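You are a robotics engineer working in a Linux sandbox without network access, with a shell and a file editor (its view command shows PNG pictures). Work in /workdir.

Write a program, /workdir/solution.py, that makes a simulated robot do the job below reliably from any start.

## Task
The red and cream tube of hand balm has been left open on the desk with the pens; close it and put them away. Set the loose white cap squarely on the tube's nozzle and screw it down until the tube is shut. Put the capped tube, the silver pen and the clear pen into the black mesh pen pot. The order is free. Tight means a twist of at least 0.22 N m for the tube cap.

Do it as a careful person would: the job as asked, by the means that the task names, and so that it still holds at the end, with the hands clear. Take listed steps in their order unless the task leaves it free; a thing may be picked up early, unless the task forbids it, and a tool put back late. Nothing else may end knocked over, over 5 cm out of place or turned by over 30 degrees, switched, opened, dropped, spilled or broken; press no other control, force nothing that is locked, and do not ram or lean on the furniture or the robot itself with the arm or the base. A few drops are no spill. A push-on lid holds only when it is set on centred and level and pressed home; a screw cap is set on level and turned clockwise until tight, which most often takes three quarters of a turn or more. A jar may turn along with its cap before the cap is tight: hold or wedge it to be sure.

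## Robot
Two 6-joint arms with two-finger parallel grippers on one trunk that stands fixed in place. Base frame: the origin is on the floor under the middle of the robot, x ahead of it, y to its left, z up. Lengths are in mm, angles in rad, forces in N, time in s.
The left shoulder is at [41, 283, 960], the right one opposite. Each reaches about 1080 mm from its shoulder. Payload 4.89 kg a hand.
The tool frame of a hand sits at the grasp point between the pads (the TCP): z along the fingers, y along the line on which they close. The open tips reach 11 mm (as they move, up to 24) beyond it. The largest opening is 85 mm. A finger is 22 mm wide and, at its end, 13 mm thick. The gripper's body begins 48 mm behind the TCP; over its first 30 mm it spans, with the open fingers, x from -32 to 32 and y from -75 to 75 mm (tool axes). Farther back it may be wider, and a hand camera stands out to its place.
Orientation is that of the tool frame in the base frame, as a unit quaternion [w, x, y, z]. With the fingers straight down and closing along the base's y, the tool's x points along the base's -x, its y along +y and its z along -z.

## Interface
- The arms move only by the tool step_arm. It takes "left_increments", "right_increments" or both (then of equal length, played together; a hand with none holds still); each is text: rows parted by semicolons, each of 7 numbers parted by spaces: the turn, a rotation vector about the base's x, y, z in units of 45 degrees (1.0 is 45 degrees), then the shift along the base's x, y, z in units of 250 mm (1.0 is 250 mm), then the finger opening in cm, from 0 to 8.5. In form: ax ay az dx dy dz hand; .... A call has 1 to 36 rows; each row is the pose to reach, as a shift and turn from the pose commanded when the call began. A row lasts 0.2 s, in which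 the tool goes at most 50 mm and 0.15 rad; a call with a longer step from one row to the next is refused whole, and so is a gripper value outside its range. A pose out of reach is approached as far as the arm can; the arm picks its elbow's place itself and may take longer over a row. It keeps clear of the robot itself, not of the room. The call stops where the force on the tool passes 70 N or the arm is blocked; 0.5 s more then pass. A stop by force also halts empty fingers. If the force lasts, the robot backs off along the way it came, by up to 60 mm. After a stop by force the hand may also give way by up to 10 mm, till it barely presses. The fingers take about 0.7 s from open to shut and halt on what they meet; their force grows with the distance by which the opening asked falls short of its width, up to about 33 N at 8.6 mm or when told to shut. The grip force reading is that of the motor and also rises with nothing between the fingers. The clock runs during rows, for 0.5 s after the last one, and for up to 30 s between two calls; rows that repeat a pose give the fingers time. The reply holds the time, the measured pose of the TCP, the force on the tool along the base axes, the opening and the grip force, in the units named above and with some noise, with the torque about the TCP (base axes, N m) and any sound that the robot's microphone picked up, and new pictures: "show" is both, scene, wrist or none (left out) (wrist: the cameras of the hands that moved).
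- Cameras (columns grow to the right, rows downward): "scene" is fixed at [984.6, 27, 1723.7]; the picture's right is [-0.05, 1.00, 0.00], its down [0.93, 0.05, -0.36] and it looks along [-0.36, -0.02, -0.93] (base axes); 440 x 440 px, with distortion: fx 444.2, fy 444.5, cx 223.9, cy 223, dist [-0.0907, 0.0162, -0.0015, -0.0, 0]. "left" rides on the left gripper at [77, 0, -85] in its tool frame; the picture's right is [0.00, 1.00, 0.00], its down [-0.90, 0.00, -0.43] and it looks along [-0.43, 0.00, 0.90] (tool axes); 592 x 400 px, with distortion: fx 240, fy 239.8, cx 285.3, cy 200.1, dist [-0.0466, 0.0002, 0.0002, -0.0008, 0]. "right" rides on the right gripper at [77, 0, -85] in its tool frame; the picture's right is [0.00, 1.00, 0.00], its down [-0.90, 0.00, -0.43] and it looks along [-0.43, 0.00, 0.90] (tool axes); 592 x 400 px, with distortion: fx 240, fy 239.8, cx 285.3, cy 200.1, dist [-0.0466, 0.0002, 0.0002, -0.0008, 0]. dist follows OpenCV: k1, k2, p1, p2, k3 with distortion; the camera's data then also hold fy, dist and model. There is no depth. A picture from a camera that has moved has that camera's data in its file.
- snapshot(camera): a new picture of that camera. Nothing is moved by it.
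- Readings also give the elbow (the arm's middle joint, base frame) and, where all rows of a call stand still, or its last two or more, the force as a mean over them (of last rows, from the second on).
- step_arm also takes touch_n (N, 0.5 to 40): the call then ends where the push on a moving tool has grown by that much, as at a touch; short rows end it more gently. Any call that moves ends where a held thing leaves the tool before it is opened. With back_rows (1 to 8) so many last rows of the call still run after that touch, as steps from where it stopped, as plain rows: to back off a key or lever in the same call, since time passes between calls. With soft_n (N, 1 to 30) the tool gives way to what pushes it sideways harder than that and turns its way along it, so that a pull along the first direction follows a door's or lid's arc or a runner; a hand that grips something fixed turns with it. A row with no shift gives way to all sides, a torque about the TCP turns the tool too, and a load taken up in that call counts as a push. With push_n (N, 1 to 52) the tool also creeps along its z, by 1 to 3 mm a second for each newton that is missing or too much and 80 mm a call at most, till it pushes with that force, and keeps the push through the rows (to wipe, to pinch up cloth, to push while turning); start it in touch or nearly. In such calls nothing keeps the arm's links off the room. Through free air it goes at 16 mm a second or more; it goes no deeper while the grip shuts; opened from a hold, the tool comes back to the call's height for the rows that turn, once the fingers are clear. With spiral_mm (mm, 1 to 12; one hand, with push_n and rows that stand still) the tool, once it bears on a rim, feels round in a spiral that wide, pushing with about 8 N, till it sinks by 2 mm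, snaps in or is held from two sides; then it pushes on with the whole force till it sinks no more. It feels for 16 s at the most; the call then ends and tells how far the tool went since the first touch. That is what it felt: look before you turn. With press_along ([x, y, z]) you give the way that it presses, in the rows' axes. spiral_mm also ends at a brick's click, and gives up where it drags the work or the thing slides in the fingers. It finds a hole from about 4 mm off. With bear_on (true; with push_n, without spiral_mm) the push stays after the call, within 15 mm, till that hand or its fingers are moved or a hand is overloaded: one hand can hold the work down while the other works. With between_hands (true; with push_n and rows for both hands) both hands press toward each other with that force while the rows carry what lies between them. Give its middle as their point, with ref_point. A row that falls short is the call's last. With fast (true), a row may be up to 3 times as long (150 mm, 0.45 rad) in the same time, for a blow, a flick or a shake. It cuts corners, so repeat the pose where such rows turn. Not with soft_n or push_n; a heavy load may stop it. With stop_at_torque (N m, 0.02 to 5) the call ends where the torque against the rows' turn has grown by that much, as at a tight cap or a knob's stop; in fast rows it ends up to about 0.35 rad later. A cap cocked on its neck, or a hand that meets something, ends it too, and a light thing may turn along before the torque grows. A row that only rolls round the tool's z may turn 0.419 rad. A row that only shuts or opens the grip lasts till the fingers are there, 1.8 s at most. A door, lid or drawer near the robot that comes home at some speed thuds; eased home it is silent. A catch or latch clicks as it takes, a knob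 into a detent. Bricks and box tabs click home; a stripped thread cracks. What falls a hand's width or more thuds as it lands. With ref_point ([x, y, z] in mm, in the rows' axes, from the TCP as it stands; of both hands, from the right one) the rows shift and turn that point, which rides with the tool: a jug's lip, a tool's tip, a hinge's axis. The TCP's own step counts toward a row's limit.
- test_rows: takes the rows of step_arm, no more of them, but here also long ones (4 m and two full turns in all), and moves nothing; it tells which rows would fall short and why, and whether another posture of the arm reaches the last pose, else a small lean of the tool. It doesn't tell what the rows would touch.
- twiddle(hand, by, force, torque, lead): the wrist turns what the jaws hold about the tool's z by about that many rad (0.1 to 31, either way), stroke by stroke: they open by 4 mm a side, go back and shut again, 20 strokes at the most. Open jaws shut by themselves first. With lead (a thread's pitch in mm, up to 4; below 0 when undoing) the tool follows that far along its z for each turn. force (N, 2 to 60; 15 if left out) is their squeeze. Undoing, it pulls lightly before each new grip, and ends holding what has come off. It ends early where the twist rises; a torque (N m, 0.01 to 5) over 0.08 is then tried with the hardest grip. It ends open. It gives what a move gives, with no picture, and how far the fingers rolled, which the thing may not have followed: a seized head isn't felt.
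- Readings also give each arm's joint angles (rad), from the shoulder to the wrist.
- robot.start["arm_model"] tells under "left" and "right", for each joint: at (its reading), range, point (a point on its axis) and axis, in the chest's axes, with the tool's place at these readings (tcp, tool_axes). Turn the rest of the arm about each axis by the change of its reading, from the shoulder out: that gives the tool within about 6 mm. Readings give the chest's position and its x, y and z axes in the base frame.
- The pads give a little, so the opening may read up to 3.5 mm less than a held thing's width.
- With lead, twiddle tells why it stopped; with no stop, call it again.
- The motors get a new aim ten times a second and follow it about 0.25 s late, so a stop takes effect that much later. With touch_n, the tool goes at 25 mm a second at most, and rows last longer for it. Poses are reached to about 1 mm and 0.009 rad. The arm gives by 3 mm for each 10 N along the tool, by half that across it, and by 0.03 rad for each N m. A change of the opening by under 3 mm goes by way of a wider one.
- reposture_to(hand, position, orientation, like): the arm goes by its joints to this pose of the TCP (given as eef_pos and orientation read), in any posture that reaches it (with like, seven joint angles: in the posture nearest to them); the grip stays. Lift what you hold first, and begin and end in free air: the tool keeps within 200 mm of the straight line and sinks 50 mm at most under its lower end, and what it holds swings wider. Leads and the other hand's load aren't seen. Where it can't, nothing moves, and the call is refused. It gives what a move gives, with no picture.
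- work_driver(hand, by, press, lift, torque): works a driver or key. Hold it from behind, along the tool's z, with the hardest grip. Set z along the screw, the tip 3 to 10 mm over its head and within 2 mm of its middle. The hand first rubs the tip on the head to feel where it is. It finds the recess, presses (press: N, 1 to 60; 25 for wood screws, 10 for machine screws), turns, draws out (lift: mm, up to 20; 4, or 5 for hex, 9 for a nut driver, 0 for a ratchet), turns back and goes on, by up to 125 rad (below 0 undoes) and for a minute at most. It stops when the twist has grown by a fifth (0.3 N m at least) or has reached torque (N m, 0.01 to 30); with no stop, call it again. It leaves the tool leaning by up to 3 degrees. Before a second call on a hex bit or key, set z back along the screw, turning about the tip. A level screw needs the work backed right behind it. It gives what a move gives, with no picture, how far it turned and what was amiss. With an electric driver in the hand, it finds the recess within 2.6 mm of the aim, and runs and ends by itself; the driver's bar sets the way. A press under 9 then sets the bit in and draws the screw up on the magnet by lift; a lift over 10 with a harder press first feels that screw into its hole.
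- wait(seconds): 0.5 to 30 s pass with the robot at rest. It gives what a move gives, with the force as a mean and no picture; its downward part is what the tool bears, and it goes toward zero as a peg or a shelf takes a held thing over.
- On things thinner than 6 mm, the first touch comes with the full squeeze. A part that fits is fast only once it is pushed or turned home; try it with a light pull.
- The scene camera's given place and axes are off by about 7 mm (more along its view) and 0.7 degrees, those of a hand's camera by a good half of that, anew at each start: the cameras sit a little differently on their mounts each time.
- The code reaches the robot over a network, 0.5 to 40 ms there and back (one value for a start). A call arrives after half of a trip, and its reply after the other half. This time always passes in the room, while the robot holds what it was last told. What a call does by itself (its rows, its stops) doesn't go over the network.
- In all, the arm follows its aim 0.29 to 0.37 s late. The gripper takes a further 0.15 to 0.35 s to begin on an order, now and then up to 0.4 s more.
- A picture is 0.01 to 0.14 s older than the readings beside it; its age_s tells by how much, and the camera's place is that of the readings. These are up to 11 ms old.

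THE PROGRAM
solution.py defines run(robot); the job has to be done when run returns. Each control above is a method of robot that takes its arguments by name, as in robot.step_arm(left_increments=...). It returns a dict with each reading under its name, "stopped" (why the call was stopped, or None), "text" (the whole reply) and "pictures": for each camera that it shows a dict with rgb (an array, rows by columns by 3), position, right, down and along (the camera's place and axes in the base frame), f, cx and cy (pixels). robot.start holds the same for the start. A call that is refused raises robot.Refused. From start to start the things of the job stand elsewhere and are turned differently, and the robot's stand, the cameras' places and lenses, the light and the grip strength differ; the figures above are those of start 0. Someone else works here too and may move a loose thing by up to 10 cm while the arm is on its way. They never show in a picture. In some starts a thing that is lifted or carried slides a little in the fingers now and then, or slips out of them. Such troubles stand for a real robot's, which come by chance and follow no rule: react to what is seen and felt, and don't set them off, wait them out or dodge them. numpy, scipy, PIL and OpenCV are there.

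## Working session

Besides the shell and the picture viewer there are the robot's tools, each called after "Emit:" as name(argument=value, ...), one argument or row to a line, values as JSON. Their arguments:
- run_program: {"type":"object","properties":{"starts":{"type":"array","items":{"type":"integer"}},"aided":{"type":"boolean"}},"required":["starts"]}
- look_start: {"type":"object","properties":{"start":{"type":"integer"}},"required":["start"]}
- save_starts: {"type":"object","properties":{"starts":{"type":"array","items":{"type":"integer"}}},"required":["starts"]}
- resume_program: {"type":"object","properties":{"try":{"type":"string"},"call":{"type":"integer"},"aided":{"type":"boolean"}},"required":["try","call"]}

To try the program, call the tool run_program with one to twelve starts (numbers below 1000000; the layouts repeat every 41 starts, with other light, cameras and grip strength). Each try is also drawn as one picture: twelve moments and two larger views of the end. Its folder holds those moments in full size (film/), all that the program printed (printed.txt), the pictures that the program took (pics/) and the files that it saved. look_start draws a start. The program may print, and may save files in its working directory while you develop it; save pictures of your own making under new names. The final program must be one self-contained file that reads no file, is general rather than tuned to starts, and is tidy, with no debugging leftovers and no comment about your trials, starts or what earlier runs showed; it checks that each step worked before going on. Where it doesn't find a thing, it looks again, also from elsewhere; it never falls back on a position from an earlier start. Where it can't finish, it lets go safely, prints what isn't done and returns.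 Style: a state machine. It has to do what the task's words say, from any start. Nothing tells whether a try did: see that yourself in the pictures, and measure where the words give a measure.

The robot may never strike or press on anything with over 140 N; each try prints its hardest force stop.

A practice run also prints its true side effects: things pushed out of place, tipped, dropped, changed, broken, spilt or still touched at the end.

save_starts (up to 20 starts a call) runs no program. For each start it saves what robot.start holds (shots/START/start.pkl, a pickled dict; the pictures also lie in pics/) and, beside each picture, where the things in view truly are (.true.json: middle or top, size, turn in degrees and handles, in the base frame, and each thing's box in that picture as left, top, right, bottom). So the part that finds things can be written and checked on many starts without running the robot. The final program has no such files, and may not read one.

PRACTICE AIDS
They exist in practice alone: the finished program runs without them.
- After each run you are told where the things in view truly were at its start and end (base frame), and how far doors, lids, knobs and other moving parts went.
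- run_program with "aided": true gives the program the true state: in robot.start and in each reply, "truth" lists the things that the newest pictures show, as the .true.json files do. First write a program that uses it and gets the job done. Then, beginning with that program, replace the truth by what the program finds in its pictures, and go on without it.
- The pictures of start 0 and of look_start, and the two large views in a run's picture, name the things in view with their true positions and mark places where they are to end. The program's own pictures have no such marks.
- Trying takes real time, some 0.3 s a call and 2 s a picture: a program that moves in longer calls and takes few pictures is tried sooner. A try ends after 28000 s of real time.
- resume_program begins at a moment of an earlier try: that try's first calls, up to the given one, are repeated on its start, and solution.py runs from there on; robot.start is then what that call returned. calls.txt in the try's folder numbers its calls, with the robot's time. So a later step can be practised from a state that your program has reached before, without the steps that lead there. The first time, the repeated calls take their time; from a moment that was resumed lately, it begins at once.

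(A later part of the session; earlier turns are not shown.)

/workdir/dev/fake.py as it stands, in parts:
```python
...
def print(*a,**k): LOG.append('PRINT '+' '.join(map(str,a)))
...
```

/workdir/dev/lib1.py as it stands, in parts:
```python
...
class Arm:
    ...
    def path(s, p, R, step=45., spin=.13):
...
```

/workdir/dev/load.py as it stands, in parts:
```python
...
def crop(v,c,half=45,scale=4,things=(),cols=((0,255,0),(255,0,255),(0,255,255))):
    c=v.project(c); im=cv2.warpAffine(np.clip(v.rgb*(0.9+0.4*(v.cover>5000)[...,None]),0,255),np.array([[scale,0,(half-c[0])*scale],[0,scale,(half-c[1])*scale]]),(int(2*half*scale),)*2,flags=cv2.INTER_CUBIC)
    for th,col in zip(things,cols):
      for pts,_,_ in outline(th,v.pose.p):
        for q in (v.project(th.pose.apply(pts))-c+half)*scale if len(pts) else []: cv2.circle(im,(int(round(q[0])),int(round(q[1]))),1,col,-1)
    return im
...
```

Emit:
run_program(
  starts=[820,822,823,825,827,828,829,830,831,832,834,835],
)

```text
start 820: the program ran to its end; ended at 495 s after 244 calls; force stops 0; side effects: none; picture: runs/053_start820/film.png
truly, at the start (base frame, mm): hand balm tube middle [799.0, 143.0, 759.0], turned -1.0 degrees; pen pot middle [724.0, -132.0, 802.0], turned 34.0 degrees; silver pen middle [827.0, 35.0, 758.0], turned -35.0 degrees; clear pen middle [932.0, 59.0, 758.0], turned 109.0 degrees; bench side speaker level knob middle [911.0, -412.0, 970.0], turned to 135.0 degrees (shut 0.0, open 270.0); grey laptop lid middle [807.0, -400.0, 770.0], turned to -0.0 degrees (shut 0.0, open 105.0)
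truly, at the end (base frame, mm): hand balm tube middle [744.0, -133.0, 799.0], turned 80.0 degrees; pen pot middle [727.0, -133.0, 802.0], turned 35.0 degrees; silver pen middle [737.0, -155.0, 824.0], turned -58.0 degrees; clear pen middle [722.0, -107.0, 831.0], turned 99.0 degrees; tube cap middle [750.0, -134.0, 852.0], turned 26.0 degrees
truly, parts that move: bench side speaker level knob turns from 0 (shut) to 270 (open) degrees: 135 at the start, 135 to 135 on the way, 135 at the end; grey laptop lid turns from 0 (shut) to 105 (open) degrees: -0 at the start, -0 to -0 on the way, -0 at the end; volume knob turns from 0 (shut) to 270 (open) degrees: 0 at the start, 0 to 0 on the way, 0 at the end; mic gain knob turns from 0 (shut) to 270 (open) degrees: 0 at the start, 0 to 0 on the way, 0 at the end; line gain knob turns from 0 (shut) to 270 (open) degrees: 0 at the start, 0 to 0 on the way, 0 at the end; monitor screen turns from 0 (shut) to 16 (open) degrees: -0 at the start, -0 to -0 on the way, -0 at the end; mouse click button slides from 0 (shut) to 1 (open) mm: -0 at the start, -0 to -0 on the way, -0 at the end; earbud case lid turns from 0 (shut) to 100 (open) degrees: -0 at the start, -0 to -0 on the way, -0 at the end
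The cap is tight: it took a twist of 0.280 N m.
Done: the shut tube and both pens are in the pot.

start 822: the program ran to its end; ended at 634 s after 330 calls; force stops 0; side effects: none; picture: runs/053_start822/film.png
truly, at the start (base frame, mm): hand balm tube middle [849.0, 93.0, 759.0], turned -1.0 degrees; pen pot middle [801.0, -143.0, 802.0], turned -121.0 degrees; silver pen middle [920.0, -58.0, 758.0], turned -90.0 degrees; clear pen middle [1003.0, -29.0, 758.0], turned 36.0 degrees; bench side speaker level knob middle [961.0, -462.0, 970.0], turned to 135.0 degrees (shut 0.0, open 270.0); grey laptop lid middle [858.0, -450.0, 770.0], turned to -0.0 degrees (shut 0.0, open 105.0); grey laptop middle [858.0, -451.0, 759.0], turned -147.0 degrees; tube cap middle [820.0, 180.0, 760.0], turned -90.0 degrees
truly, at the end (base frame, mm): hand balm tube middle [816.0, -154.0, 799.0], turned 39.0 degrees; pen pot middle [801.0, -143.0, 802.0], turned -120.0 degrees; silver pen middle [798.0, -167.0, 824.0], turned -85.0 degrees; clear pen middle [801.0, -116.0, 830.0], turned 81.0 degrees; tube cap middle [819.0, -159.0, 853.0], turned -11.0 degrees
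truly, parts that move: bench side speaker level knob turns from 0 (shut) to 270 (open) degrees: 135 at the start, 135 to 135 on the way, 135 at the end; grey laptop lid turns from 0 (shut) to 105 (open) degrees: -0 at the start, -0 to -0 on the way, -0 at the end; volume knob turns from 0 (shut) to 270 (open) degrees: 0 at the start, 0 to 0 on the way, 0 at the end; mic gain knob turns from 0 (shut) to 270 (open) degrees: 0 at the start, 0 to 0 on the way, 0 at the end; line gain knob turns from 0 (shut) to 270 (open) degrees: 0 at the start, 0 to 0 on the way, 0 at the end; monitor screen turns from 0 (shut) to 16 (open) degrees: -0 at the start, -0 to -0 on the way, -0 at the end; monitor dimmer button slides from 0 (shut) to 2 (open) mm: -0 at the start, -0 to -0 on the way, -0 at the end; monitor brighter button slides from 0 (shut) to 2 (open) mm: -0 at the start, -0 to -0 on the way, -0 at the end
The cap is tight: it took a twist of 0.280 N m.
Setback: the pen is no longer where it was.
Done: the shut tube and both pens are in the pot.

start 823: the program ran to its end; ended at 512 s after 261 calls; force stops 0; side effects: none; picture: runs/053_start823/film.png
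truly, at the start (base frame, mm): hand balm tube middle [899.0, 93.0, 759.0], turned -1.0 degrees; pen pot middle [820.0, -186.0, 802.0], turned -168.0 degrees; silver pen middle [986.0, -39.0, 758.0], turned -153.0 degrees; clear pen middle [1004.0, 180.0, 758.0], turned -71.0 degrees; laptop alt key middle [845.0, 568.0, 766.0], slid to -0.0 (shut 0.0, open 1.0); laptop sys key middle [829.0, 586.0, 766.0], slid to -0.0 (shut 0.0, open 1.0); laptop ctrl key middle [812.0, 605.0, 766.0], slid to -0.0 (shut 0.0, open 1.0); laptop space key middle [890.0, 517.0, 766.0], slid to -0.0 (shut 0.0, open 1.0); laptop letter x key middle [864.0, 576.0, 766.0], slid to -0.0 (shut 0.0, open 1.0); laptop letter c key middle [876.0, 562.0, 766.0], slid to -0.0 (shut 0.0, open 1.0); laptop letter z key middle [851.0, 590.0, 766.0], slid to -0.0 (shut 0.0, open 1.0); laptop letter v key middle [889.0, 547.0, 766.0], slid to -0.0 (shut 0.0, open 1.0); laptop shift key middle [831.0, 613.0, 766.0], slid to -0.0 (shut 0.0, open 1.0); laptop letter b key middle [901.0, 533.0, 766.0], slid to -0.0 (shut 0.0, open 1.0); black laptop middle [902.0, 515.0, 759.0], turned -48.0 degrees; laptop letter n key middle [914.0, 519.0, 766.0], slid to -0.0 (shut 0.0, open 1.0)
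truly, at the end (base frame, mm): hand balm tube middle [830.0, -208.0, 799.0], turned 32.0 degrees; pen pot middle [824.0, -194.0, 802.0], turned -169.0 degrees; silver pen middle [833.0, -171.0, 824.0], turned 60.0 degrees; clear pen middle [833.0, -194.0, 821.0], turned -12.0 degrees; tube cap middle [835.0, -215.0, 852.0], turned -19.0 degrees
truly, parts that move: laptop alt key slides from 0 (shut) to 1 (open) mm: -0 at the start, -0 to -0 on the way, -0 at the end; laptop sys key slides from 0 (shut) to 1 (open) mm: -0 at the start, -0 to -0 on the way, -0 at the end; laptop ctrl key slides from 0 (shut) to 1 (open) mm: -0 at the start, -0 to -0 on the way, -0 at the end; laptop space key slides from 0 (shut) to 1 (open) mm: -0 at the start, -0 to -0 on the way, -0 at the end; laptop letter x key slides from 0 (shut) to 1 (open) mm: -0 at the start, -0 to -0 on the way, -0 at the end; laptop letter c key slides from 0 (shut) to 1 (open) mm: -0 at the start, -0 to -0 on the way, -0 at the end; laptop letter z key slides from 0 (shut) to 1 (open) mm: -0 at the start, -0 to -0 on the way, -0 at the end; laptop letter v key slides from 0 (shut) to 1 (open) mm: -0 at the start, -0 to -0 on the way, -0 at the end
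The cap is tight: it took a twist of 0.280 N m.
Done: the shut tube and both pens are in the pot.

start 825: the program ran to its end; ended at 489 s after 246 calls; force stops 0; side effects: none; picture: runs/053_start825/film.png
truly, at the start (base frame, mm): hand balm tube middle [799.0, 93.0, 759.0], turned -1.0 degrees; pen pot middle [747.0, -43.0, 802.0], turned 46.0 degrees; silver pen middle [873.0, -105.0, 758.0], turned 75.0 degrees; clear pen middle [947.0, 39.0, 758.0], turned 130.0 degrees; tube cap middle [770.0, 180.0, 760.0], turned -90.0 degrees; bench side speaker power button middle [972.0, -321.0, 968.0], slid to -0.0 (shut 0.0, open 2.0)
truly, at the end (base frame, mm): hand balm tube middle [759.0, -59.0, 799.0], turned 41.0 degrees; pen pot middle [750.0, -46.0, 802.0], turned 44.0 degrees; silver pen middle [743.0, -21.0, 824.0], turned 107.0 degrees; clear pen middle [774.0, -42.0, 830.0], turned 0.0 degrees
truly, parts that move: bench side speaker power button slides from 0 (shut) to 2 (open) mm: -0 at the start, -0 to -0 on the way, -0 at the end; volume knob turns from 0 (shut) to 270 (open) degrees: 0 at the start, 0 to 0 on the way, 0 at the end; mic gain knob turns from 0 (shut) to 270 (open) degrees: 0 at the start, 0 to 0 on the way, 0 at the end; line gain knob turns from 0 (shut) to 270 (open) degrees: 0 at the start, 0 to 0 on the way, 0 at the end; monitor screen turns from 0 (shut) to 16 (open) degrees: -0 at the start, -0 to -0 on the way, -0 at the end; mouse click button slides from 0 (shut) to 1 (open) mm: -0 at the start, -0 to -0 on the way, -0 at the end; monitor dimmer button slides from 0 (shut) to 2 (open) mm: -0 at the start, -0 to -0 on the way, -0 at the end; clear pen button slides from 0 (shut) to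 4 (open) mm: -0 at the start, -0 to -0 on the way, -0 at the end
The cap is tight: it took a twist of 0.280 N m.
Done: the shut tube and both pens are in the pot.

start 827: the program ran to its end; ended at 873 s after 459 calls; force stops 0; side effects: none; picture: runs/053_start827/film.png
truly, at the start (base frame, mm): hand balm tube middle [799.0, 143.0, 759.0], turned -1.0 degrees; pen pot middle [756.0, -42.0, 802.0], turned -102.0 degrees; silver pen middle [957.0, 48.0, 758.0], turned -24.0 degrees; clear pen middle [894.0, 223.0, 758.0], turned -119.0 degrees
truly, at the end (base frame, mm): hand balm tube middle [787.0, -2.0, 799.0], turned 42.0 degrees; pen pot middle [775.0, 11.0, 802.0], turned -101.0 degrees; silver pen middle [769.0, -14.0, 824.0], turned -88.0 degrees; clear pen middle [774.0, 35.0, 829.0], turned 90.0 degrees
truly, parts that move: volume knob turns from 0 (shut) to 270 (open) degrees: 0 at the start, 0 to 0 on the way, 0 at the end; mic gain knob turns from 0 (shut) to 270 (open) degrees: 0 at the start, 0 to 0 on the way, 0 at the end; line gain knob turns from 0 (shut) to 270 (open) degrees: 0 at the start, 0 to 0 on the way, 0 at the end; monitor screen turns from 0 (shut) to 16 (open) degrees: -0 at the start, -0 to -0 on the way, -0 at the end; bench side speaker power button slides from 0 (shut) to 2 (open) mm: -0 at the start, -0 to -0 on the way, -0 at the end; mouse click button slides from 0 (shut) to 1 (open) mm: -0 at the start, -0 to -0 on the way, -0 at the end; monitor dimmer button slides from 0 (shut) to 2 (open) mm: -0 at the start, -0 to -0 on the way, -0 at the end; monitor brighter button slides from 0 (shut) to 2 (open) mm: -0 at the start, -0 to -0 on the way, -0 at the end
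Setback: the right hand was stopped: stopped in row 12 (right hand): the held thing left the tool; the commanded pose is now the measured one.
Setback: the pot has been moved.
Setback: the right hand was stopped: stopped in row 15 (right hand): the held thing left the tool; the commanded pose is now the measured one.
Setback: the right hand was stopped: stopped in row 15 (right hand): the held thing left the tool; the commanded pose is now the measured one.
The cap is tight: it took a twist of 0.280 N m.
Done: the shut tube and both pens are in the pot.

start 828: the program ran to its end; ended at 545 s after 280 calls; force stops 0; side effects: none; picture: runs/053_start828/film.png
truly, at the start (base frame, mm): hand balm tube middle [899.0, 93.0, 759.0], turned -1.0 degrees; pen pot middle [858.0, -27.0, 802.0], turned -51.0 degrees; silver pen middle [970.0, -58.0, 758.0], turned -90.0 degrees; clear pen middle [1022.0, -10.0, 758.0], turned -80.0 degrees; tube cap middle [870.0, 180.0, 760.0], turned -90.0 degrees
truly, at the end (base frame, mm): hand balm tube middle [859.0, -49.0, 799.0], turned 0.0 degrees; pen pot middle [859.0, -35.0, 802.0], turned -55.0 degrees; silver pen middle [871.0, -12.0, 825.0], turned 50.0 degrees; clear pen middle [881.0, -44.0, 829.0], turned -31.0 degrees
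truly, parts that move: volume knob turns from 0 (shut) to 270 (open) degrees: 0 at the start, 0 to 0 on the way, 0 at the end; mic gain knob turns from 0 (shut) to 270 (open) degrees: 0 at the start, 0 to 0 on the way, 0 at the end; line gain knob turns from 0 (shut) to 270 (open) degrees: 0 at the start, 0 to 0 on the way, 0 at the end; monitor screen turns from 0 (shut) to 16 (open) degrees: -0 at the start, -0 to -0 on the way, -0 at the end; mouse click button slides from 0 (shut) to 1 (open) mm: -0 at the start, -0 to -0 on the way, -0 at the end; monitor dimmer button slides from 0 (shut) to 2 (open) mm: -0 at the start, -0 to -0 on the way, -0 at the end; laptop second ctrl key slides from 0 (shut) to 1 (open) mm: -0 at the start, -0 to -0 on the way, -0 at the end; laptop fn key slides from 0 (shut) to 1 (open) mm: -0 at the start, -0 to -0 on the way, -0 at the end
Setback: the left hand was stopped: stopped in row 8 (left hand): the held thing left the tool; the commanded pose is now the measured one.
The cap is tight: it took a twist of 0.280 N m.
Done: the shut tube and both pens are in the pot.

start 829: the program ran to its end; ended at 540 s after 267 calls; force stops 0; side effects: none; picture: runs/053_start829/film.png
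truly, at the start (base frame, mm): hand balm tube middle [799.0, 93.0, 759.0], turned -1.0 degrees; pen pot middle [785.0, -136.0, 802.0], turned 157.0 degrees; silver pen middle [912.0, -148.0, 758.0], turned -84.0 degrees; clear pen middle [956.0, 36.0, 758.0], turned 68.0 degrees; tube cap middle [770.0, 180.0, 760.0], turned -90.0 degrees; bench side speaker level knob middle [911.0, -462.0, 970.0], turned to 135.0 degrees (shut 0.0, open 270.0); laptop fn key middle [856.0, 444.0, 766.0], slid to -0.0 (shut 0.0, open 1.0); laptop second alt key middle [837.0, 465.0, 766.0], slid to -0.0 (shut 0.0, open 1.0); laptop second ctrl key middle [878.0, 419.0, 766.0], slid to -0.0 (shut 0.0, open 1.0)
truly, at the end (base frame, mm): hand balm tube middle [797.0, -149.0, 799.0], turned 45.0 degrees; pen pot middle [788.0, -138.0, 802.0], turned 160.0 degrees; silver pen middle [778.0, -115.0, 825.0], turned 122.0 degrees; clear pen middle [783.0, -154.0, 822.0], turned -58.0 degrees; tube cap middle [804.0, -156.0, 852.0], turned -14.0 degrees
truly, parts that move: bench side speaker level knob turns from 0 (shut) to 270 (open) degrees: 135 at the start, 135 to 135 on the way, 135 at the end; laptop fn key slides from 0 (shut) to 1 (open) mm: -0 at the start, -0 to -0 on the way, -0 at the end; laptop second alt key slides from 0 (shut) to 1 (open) mm: -0 at the start, -0 to -0 on the way, -0 at the end; laptop second ctrl key slides from 0 (shut) to 1 (open) mm: -0 at the start, -0 to -0 on the way, -0 at the end; volume knob turns from 0 (shut) to 270 (open) degrees: 0 at the start, 0 to 0 on the way, 0 at the end; mic gain knob turns from 0 (shut) to 270 (open) degrees: 0 at the start, 0 to 0 on the way, 0 at the end; line gain knob turns from 0 (shut) to 270 (open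) degrees: 0 at the start, 0 to 0 on the way, 0 at the end; monitor screen turns from 0 (shut) to 16 (open) degrees: -0 at the start, -0 to -0 on the way, -0 at the end
The cap is tight: it took a twist of 0.280 N m.
Done: the shut tube and both pens are in the pot.

start 830: the program ran to its end; ended at 585 s after 286 calls; force stops 0; side effects: none; picture: runs/053_start830/film.png
truly, at the start (base frame, mm): hand balm tube middle [849.0, 93.0, 759.0], turned -1.0 degrees; pen pot middle [813.0, -131.0, 802.0], turned 139.0 degrees; silver pen middle [933.0, -94.0, 758.0], turned -121.0 degrees; clear pen middle [979.0, -7.0, 758.0], turned -3.0 degrees; bench side speaker level knob middle [961.0, -462.0, 970.0], turned to 135.0 degrees (shut 0.0, open 270.0); grey laptop lid middle [857.0, -450.0, 770.0], turned to -0.0 degrees (shut 0.0, open 105.0); grey laptop middle [858.0, -451.0, 759.0], turned -147.0 degrees
truly, at the end (base frame, mm): hand balm tube middle [819.0, -145.0, 799.0], turned 32.0 degrees; pen pot middle [813.0, -131.0, 802.0], turned 139.0 degrees; silver pen middle [805.0, -108.0, 824.0], turned 109.0 degrees; clear pen middle [832.0, -113.0, 830.0], turned 42.0 degrees; tube cap middle [824.0, -152.0, 852.0], turned -21.0 degrees
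truly, parts that move: bench side speaker level knob turns from 0 (shut) to 270 (open) degrees: 135 at the start, 135 to 135 on the way, 135 at the end; grey laptop lid turns from 0 (shut) to 105 (open) degrees: -0 at the start, -0 to -0 on the way, -0 at the end; volume knob turns from 0 (shut) to 270 (open) degrees: 0 at the start, 0 to 0 on the way, 0 at the end; mic gain knob turns from 0 (shut) to 270 (open) degrees: 0 at the start, 0 to 0 on the way, 0 at the end; line gain knob turns from 0 (shut) to 270 (open) degrees: 0 at the start, 0 to 0 on the way, 0 at the end; monitor screen turns from 0 (shut) to 16 (open) degrees: -0 at the start, -0 to -0 on the way, -0 at the end; monitor dimmer button slides from 0 (shut) to 2 (open) mm: -0 at the start, -0 to -0 on the way, -0 at the end; monitor brighter button slides from 0 (shut) to 2 (open) mm: -0 at the start, -0 to -0 on the way, -0 at the end
The cap is tight: it took a twist of 0.280 N m.
Done: the shut tube and both pens are in the pot.

start 831: the program ran to its end; ended at 520 s after 255 calls; force stops 0; side effects: none; picture: runs/053_start831/film.png
truly, at the start (base frame, mm): hand balm tube middle [899.0, 93.0, 759.0], turned -1.0 degrees; pen pot middle [792.0, -50.0, 802.0], turned -118.0 degrees; silver pen middle [921.0, -142.0, 758.0], turned 99.0 degrees; clear pen middle [982.0, 106.0, 758.0], turned 118.0 degrees
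truly, at the end (base frame, mm): hand balm tube middle [799.0, -68.0, 799.0], turned 12.0 degrees; pen pot middle [793.0, -51.0, 802.0], turned -119.0 degrees; silver pen middle [804.0, -28.0, 824.0], turned 50.0 degrees; clear pen middle [818.0, -58.0, 831.0], turned -22.0 degrees
truly, parts that move: volume knob turns from 0 (shut) to 270 (open) degrees: 0 at the start, 0 to 0 on the way, 0 at the end; mic gain knob turns from 0 (shut) to 270 (open) degrees: 0 at the start, 0 to 0 on the way, 0 at the end; line gain knob turns from 0 (shut) to 270 (open) degrees: 0 at the start, 0 to 0 on the way, 0 at the end; monitor screen turns from 0 (shut) to 16 (open) degrees: -0 at the start, -0 to -0 on the way, -0 at the end; mouse click button slides from 0 (shut) to 1 (open) mm: -0 at the start, -0 to -0 on the way, -0 at the end; silver pen button slides from 0 (shut) to 4 (open) mm: -0 at the start, -0 to -0 on the way, -0 at the end; monitor dimmer button slides from 0 (shut) to 2 (open) mm: -0 at the start, -0 to -0 on the way, -0 at the end; clear pen button slides from 0 (shut) to 4 (open) mm: -0 at the start, -0 to -0 on the way, -0 at the end
The cap is tight: it took a twist of 0.280 N m.
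Done: the shut tube and both pens are in the pot.

start 832: the program ran to its end; ended at 543 s after 276 calls; force stops 0; side effects: none; picture: runs/053_start832/film.png
truly, at the start (base frame, mm): hand balm tube middle [799.0, 143.0, 759.0], turned -1.0 degrees; pen pot middle [745.0, -83.0, 802.0], turned -13.0 degrees; silver pen middle [864.0, -92.0, 758.0], turned 91.0 degrees; clear pen middle [957.0, 32.0, 758.0], turned 67.0 degrees; bench side speaker power button middle [972.0, -271.0, 968.0], slid to -0.0 (shut 0.0, open 2.0); tube cap middle [770.0, 230.0, 760.0], turned -90.0 degrees; grey laptop lid middle [807.0, -400.0, 770.0], turned to -0.0 degrees (shut 0.0, open 105.0); grey laptop middle [808.0, -401.0, 759.0], turned -147.0 degrees
truly, at the end (base frame, mm): hand balm tube middle [758.0, -98.0, 799.0], turned 41.0 degrees; pen pot middle [746.0, -84.0, 802.0], turned -14.0 degrees; silver pen middle [738.0, -59.0, 825.0], turned 110.0 degrees; clear pen middle [772.0, -80.0, 830.0], turned -1.0 degrees; tube cap middle [762.0, -103.0, 852.0], turned -11.0 degrees
truly, parts that move: bench side speaker power button slides from 0 (shut) to 2 (open) mm: -0 at the start, -0 to -0 on the way, -0 at the end; grey laptop lid turns from 0 (shut) to 105 (open) degrees: -0 at the start, -0 to -0 on the way, -0 at the end; volume knob turns from 0 (shut) to 270 (open) degrees: 0 at the start, 0 to 0 on the way, 0 at the end; mic gain knob turns from 0 (shut) to 270 (open) degrees: 0 at the start, 0 to 0 on the way, 0 at the end; line gain knob turns from 0 (shut) to 270 (open) degrees: 0 at the start, 0 to 0 on the way, 0 at the end; monitor screen turns from 0 (shut) to 16 (open) degrees: -0 at the start, -0 to -0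 on the way, -0 at the end; mouse click button slides from 0 (shut) to 1 (open) mm: -0 at the start, -0 to -0 on the way, -0 at the end; earbud case lid turns from 0 (shut) to 100 (open) degrees: -0 at the start, -0 to -0 on the way, -0 at the end
The cap is tight: it took a twist of 0.280 N m.
Setback: the pen is no longer where it was.
Done: the shut tube and both pens are in the pot.

start 834: the program ran to its end; ended at 755 s after 363 calls; force stops 0; side effects: none; picture: runs/053_start834/film.png
truly, at the start (base frame, mm): hand balm tube middle [849.0, 93.0, 759.0], turned -1.0 degrees; pen pot middle [818.0, -85.0, 802.0], turned -86.0 degrees; silver pen middle [956.0, -158.0, 758.0], turned 96.0 degrees; clear pen middle [979.0, 43.0, 758.0], turned -149.0 degrees; tube cap middle [820.0, 180.0, 760.0], turned -90.0 degrees
truly, at the end (base frame, mm): hand balm tube middle [832.0, -102.0, 799.0], turned -140.0 degrees; pen pot middle [820.0, -87.0, 802.0], turned -85.0 degrees; silver pen middle [816.0, -62.0, 824.0], turned 92.0 degrees; clear pen middle [811.0, -112.0, 830.0], turned -101.0 degrees
truly, parts that move: volume knob turns from 0 (shut) to 270 (open) degrees: 0 at the start, 0 to 0 on the way, 0 at the end; mic gain knob turns from 0 (shut) to 270 (open) degrees: 0 at the start, 0 to 0 on the way, 0 at the end; line gain knob turns from 0 (shut) to 270 (open) degrees: 0 at the start, 0 to 0 on the way, 0 at the end; monitor screen turns from 0 (shut) to 16 (open) degrees: -0 at the start, -0 to -0 on the way, -0 at the end; mouse click button slides from 0 (shut) to 1 (open) mm: -0 at the start, -0 to -0 on the way, -0 at the end; monitor dimmer button slides from 0 (shut) to 2 (open) mm: -0 at the start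, -0 to -0 on the way, -0 at the end; laptop second ctrl key slides from 0 (shut) to 1 (open) mm: -0 at the start, -0 to -0 on the way, -0 at the end; clear pen button slides from 0 (shut) to 4 (open) mm: -0 at the start, -0 to -0 on the way, -0 at the end
Setback: the right hand was stopped: stopped in row 12 (right hand): the held thing left the tool; the commanded pose is now the measured one.
The cap is tight: it took a twist of 0.280 N m.
Done: the shut tube and both pens are in the pot.

start 835: the program ran to its end; ended at 390 s after 194 calls; force stops 0; side effects: none; picture: runs/053_start835/film.png
truly, at the start (base frame, mm): hand balm tube middle [799.0, 43.0, 759.0], turned -1.0 degrees; pen pot middle [690.0, -49.0, 802.0], turned -39.0 degrees; silver pen middle [866.0, -57.0, 758.0], turned -102.0 degrees; clear pen middle [925.0, 38.0, 758.0], turned 90.0 degrees; bench side speaker power button middle [972.0, -371.0, 968.0], slid to -0.0 (shut 0.0, open 2.0)
truly, at the end (base frame, mm): hand balm tube middle [716.0, -55.0, 799.0], turned 71.0 degrees; pen pot middle [700.0, -51.0, 802.0], turned -43.0 degrees; silver pen middle [705.0, -75.0, 824.0], turned -68.0 degrees; clear pen middle [719.0, -35.0, 830.0], turned 24.0 degrees; tube cap middle [724.0, -58.0, 852.0], turned 20.0 degrees; laptop sys key middle [729.0, 536.0, 766.0], slid to -0.0 (shut 0.0, open 1.0); laptop ctrl key middle [712.0, 555.0, 766.0], slid to -0.0 (shut 0.0, open 1.0)
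truly, parts that move: bench side speaker power button slides from 0 (shut) to 2 (open) mm: -0 at the start, -0 to -0 on the way, -0 at the end; volume knob turns from 0 (shut) to 270 (open) degrees: 0 at the start, 0 to 0 on the way, 0 at the end; monitor screen turns from 0 (shut) to 16 (open) degrees: -0 at the start, -0 to -0 on the way, -0 at the end; mic gain knob turns from 0 (shut) to 270 (open) degrees: 0 at the start, 0 to 0 on the way, 0 at the end; line gain knob turns from 0 (shut) to 270 (open) degrees: 0 at the start, 0 to 0 on the way, 0 at the end; laptop second ctrl key slides from 0 (shut) to 1 (open) mm: -0 at the start, -0 to -0 on the way, -0 at the end; laptop fn key slides from 0 (shut) to 1 (open) mm: -0 at the start, -0 to -0 on the way, -0 at the end; laptop second shift key slides from 0 (shut) to 1 (open) mm: -0 at the start, -0 to -0 on the way, -0 at the end
The cap is tight: it took a twist of 0.280 N m.
Done: the shut tube and both pens are in the pot.
```

```bash
cd /workdir; python3 - <<'E'
from PIL import Image, ImageDraw
import glob,os,json
ds=sorted(glob.glob('runs/053_*'))
W=Image.new('RGB',(592*3,400*4))
for i,d in enumerate(ds):
    fs=sorted(glob.glob(d+'/pics/*.png'))
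    last=max(k for k,f in enumerate(fs) if 'scene' in f)
    f=fs[last+1] if last+1<len(fs) else fs[last]
    im=Image.open(f).convert('RGB').point(lambda v:int(255*(v/255)**0.75)); ImageDraw.Draw(im).text((5,5),d+' '+os.path.basename(f),fill=(255,255,0))
    W.paste(im,((i%3)*592,(i//3)*400))
W.save('pics/a.png')
fs=sorted(glob.glob('runs/053_start827/pics/*scene.png'))
print(len(fs))
fs=fs[:24]
W=Image.new('RGB',(300*6,300*4))
for i,f in enumerate(fs):
    im=Image.open(f).convert('RGB').crop((60,70,360,370)).point(lambda v:int(255*(v/255)**0.7)); ImageDraw.Draw(im).text((5,5),os.path.basename(f),fill=(255,255,0))
    W.paste(im,((i%6)*300,(i//6)*300))
W.save('pics/b.png')
E
```

```text
35
```

View /workdir/pics/a.png

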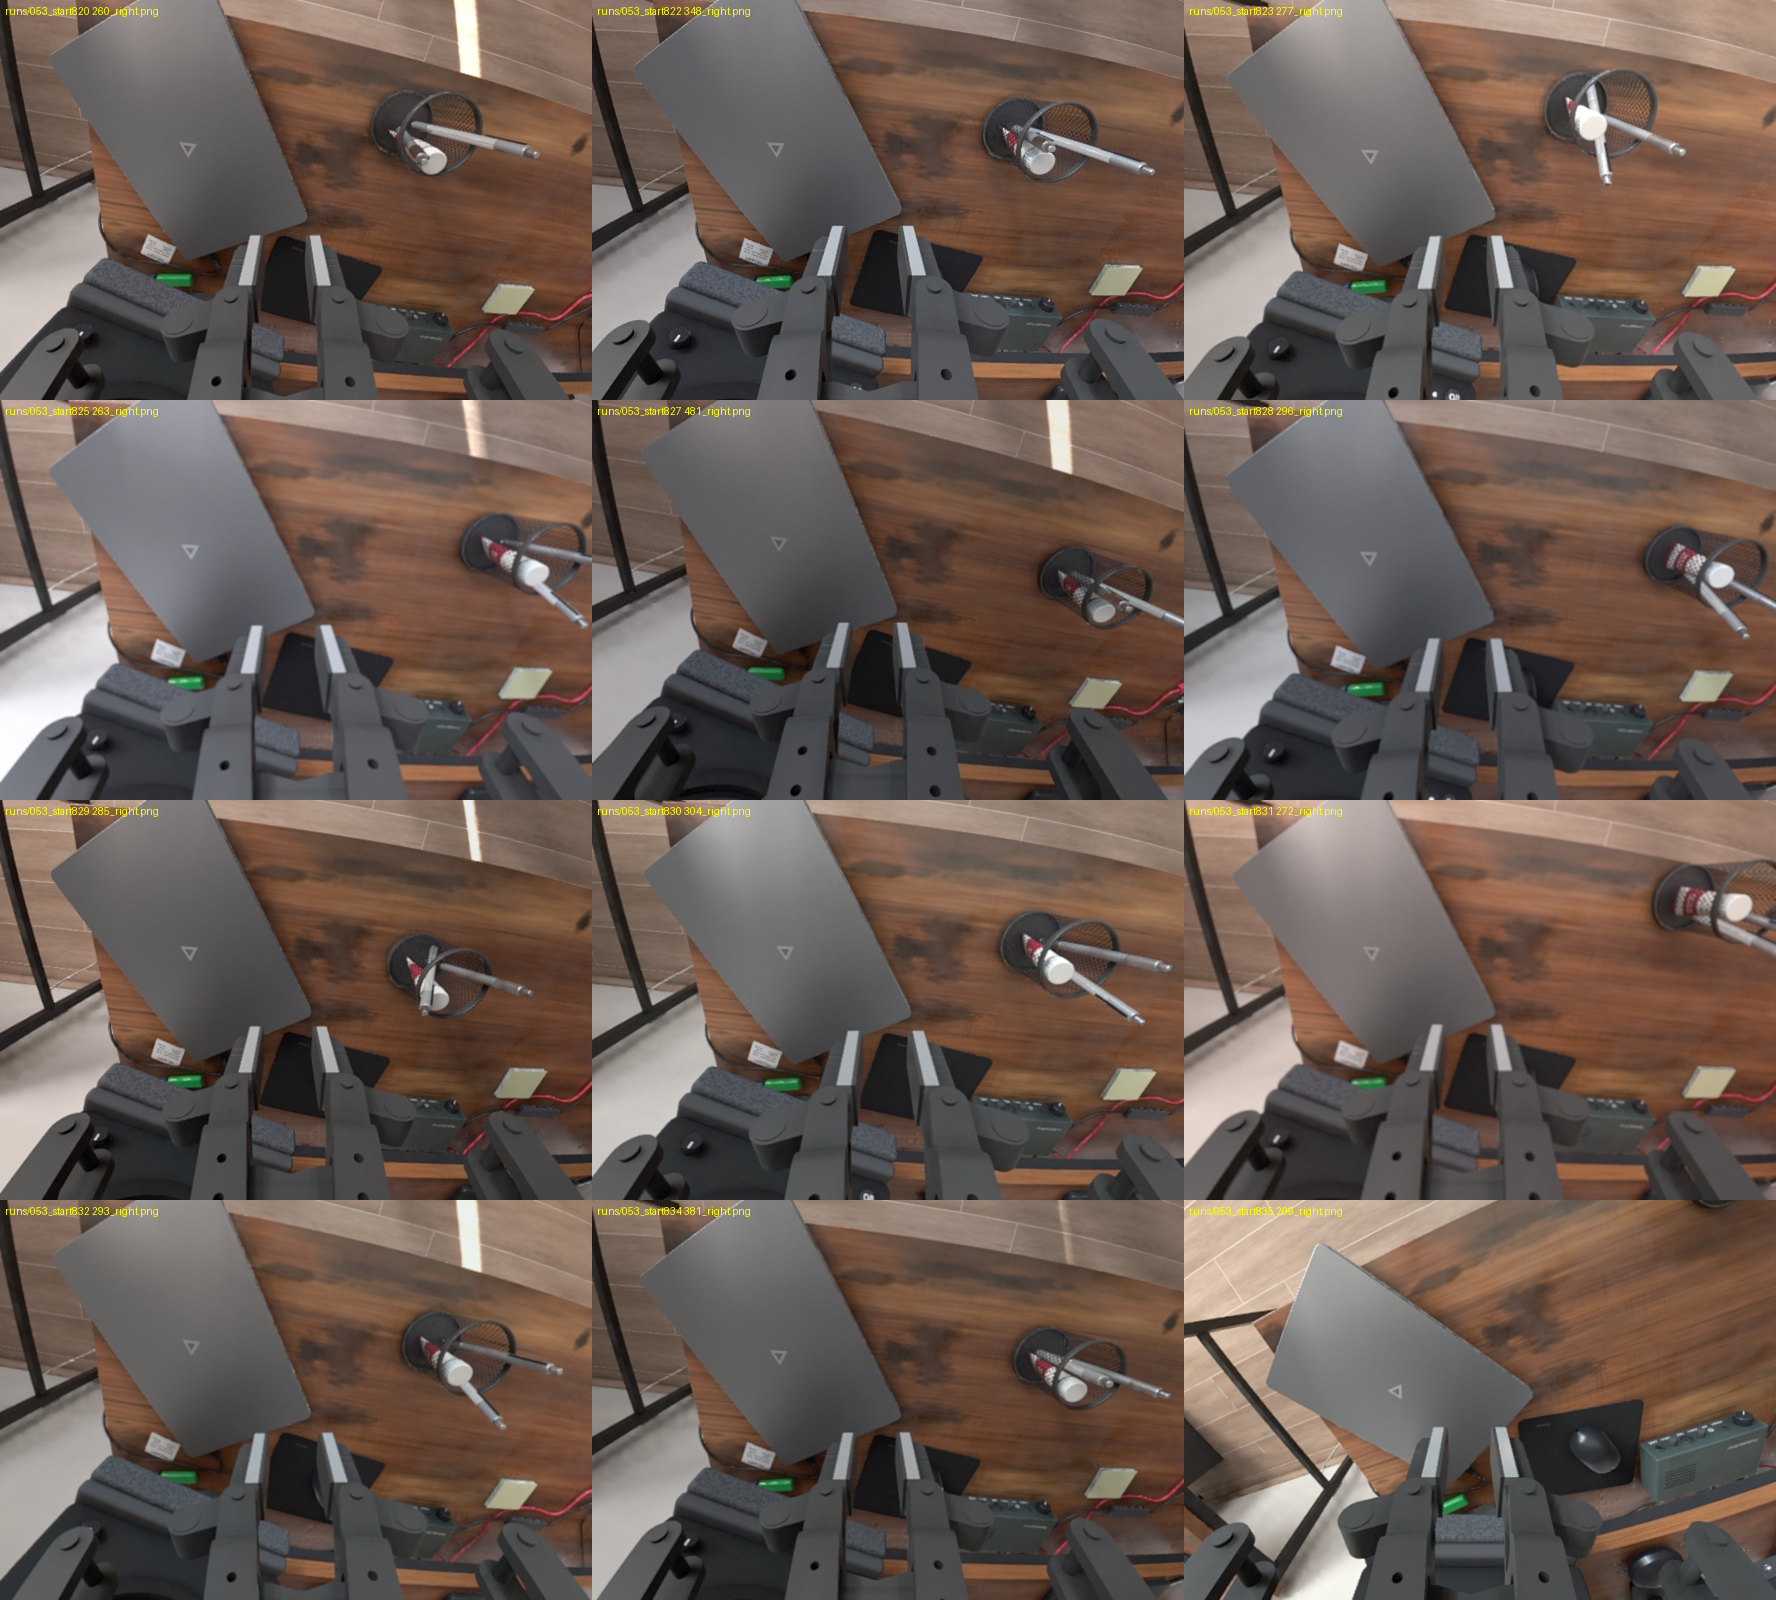

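View /workdir/pics/b.png

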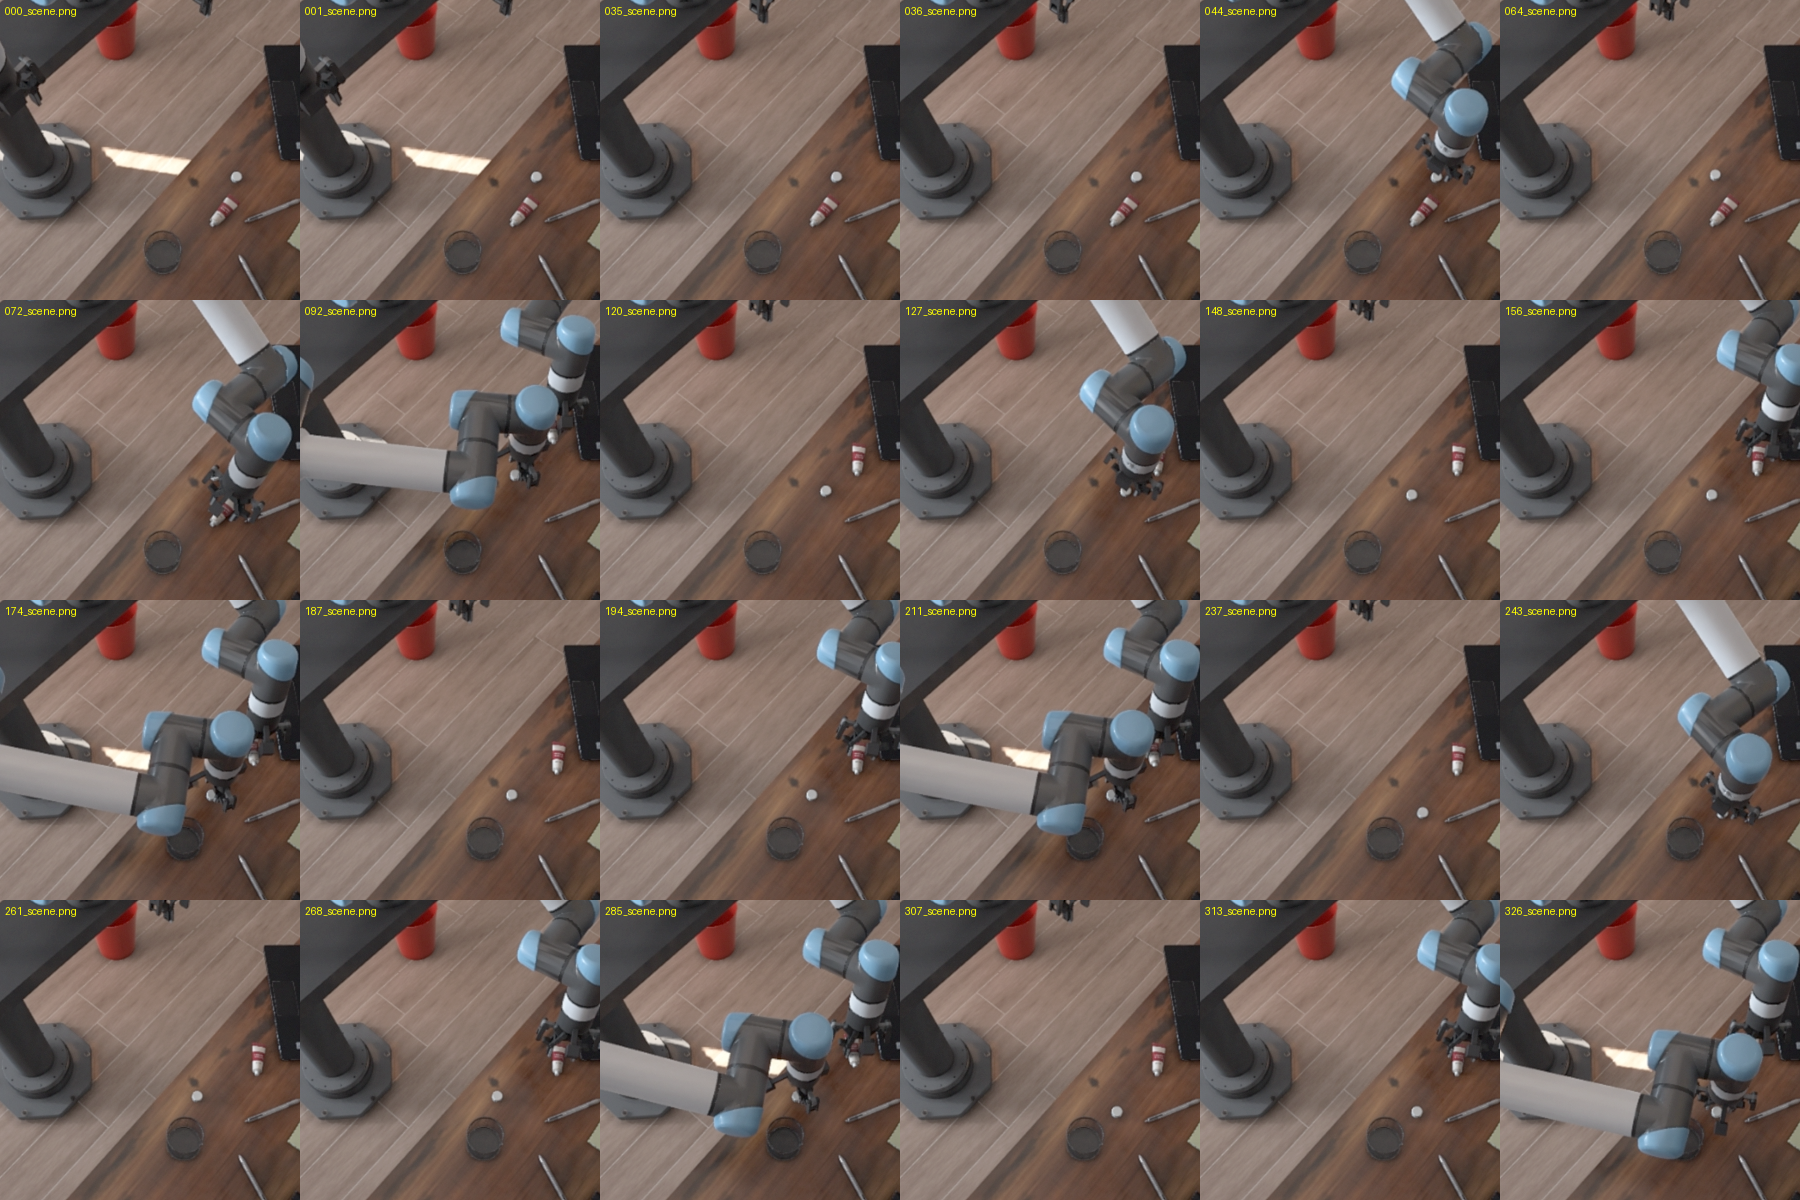

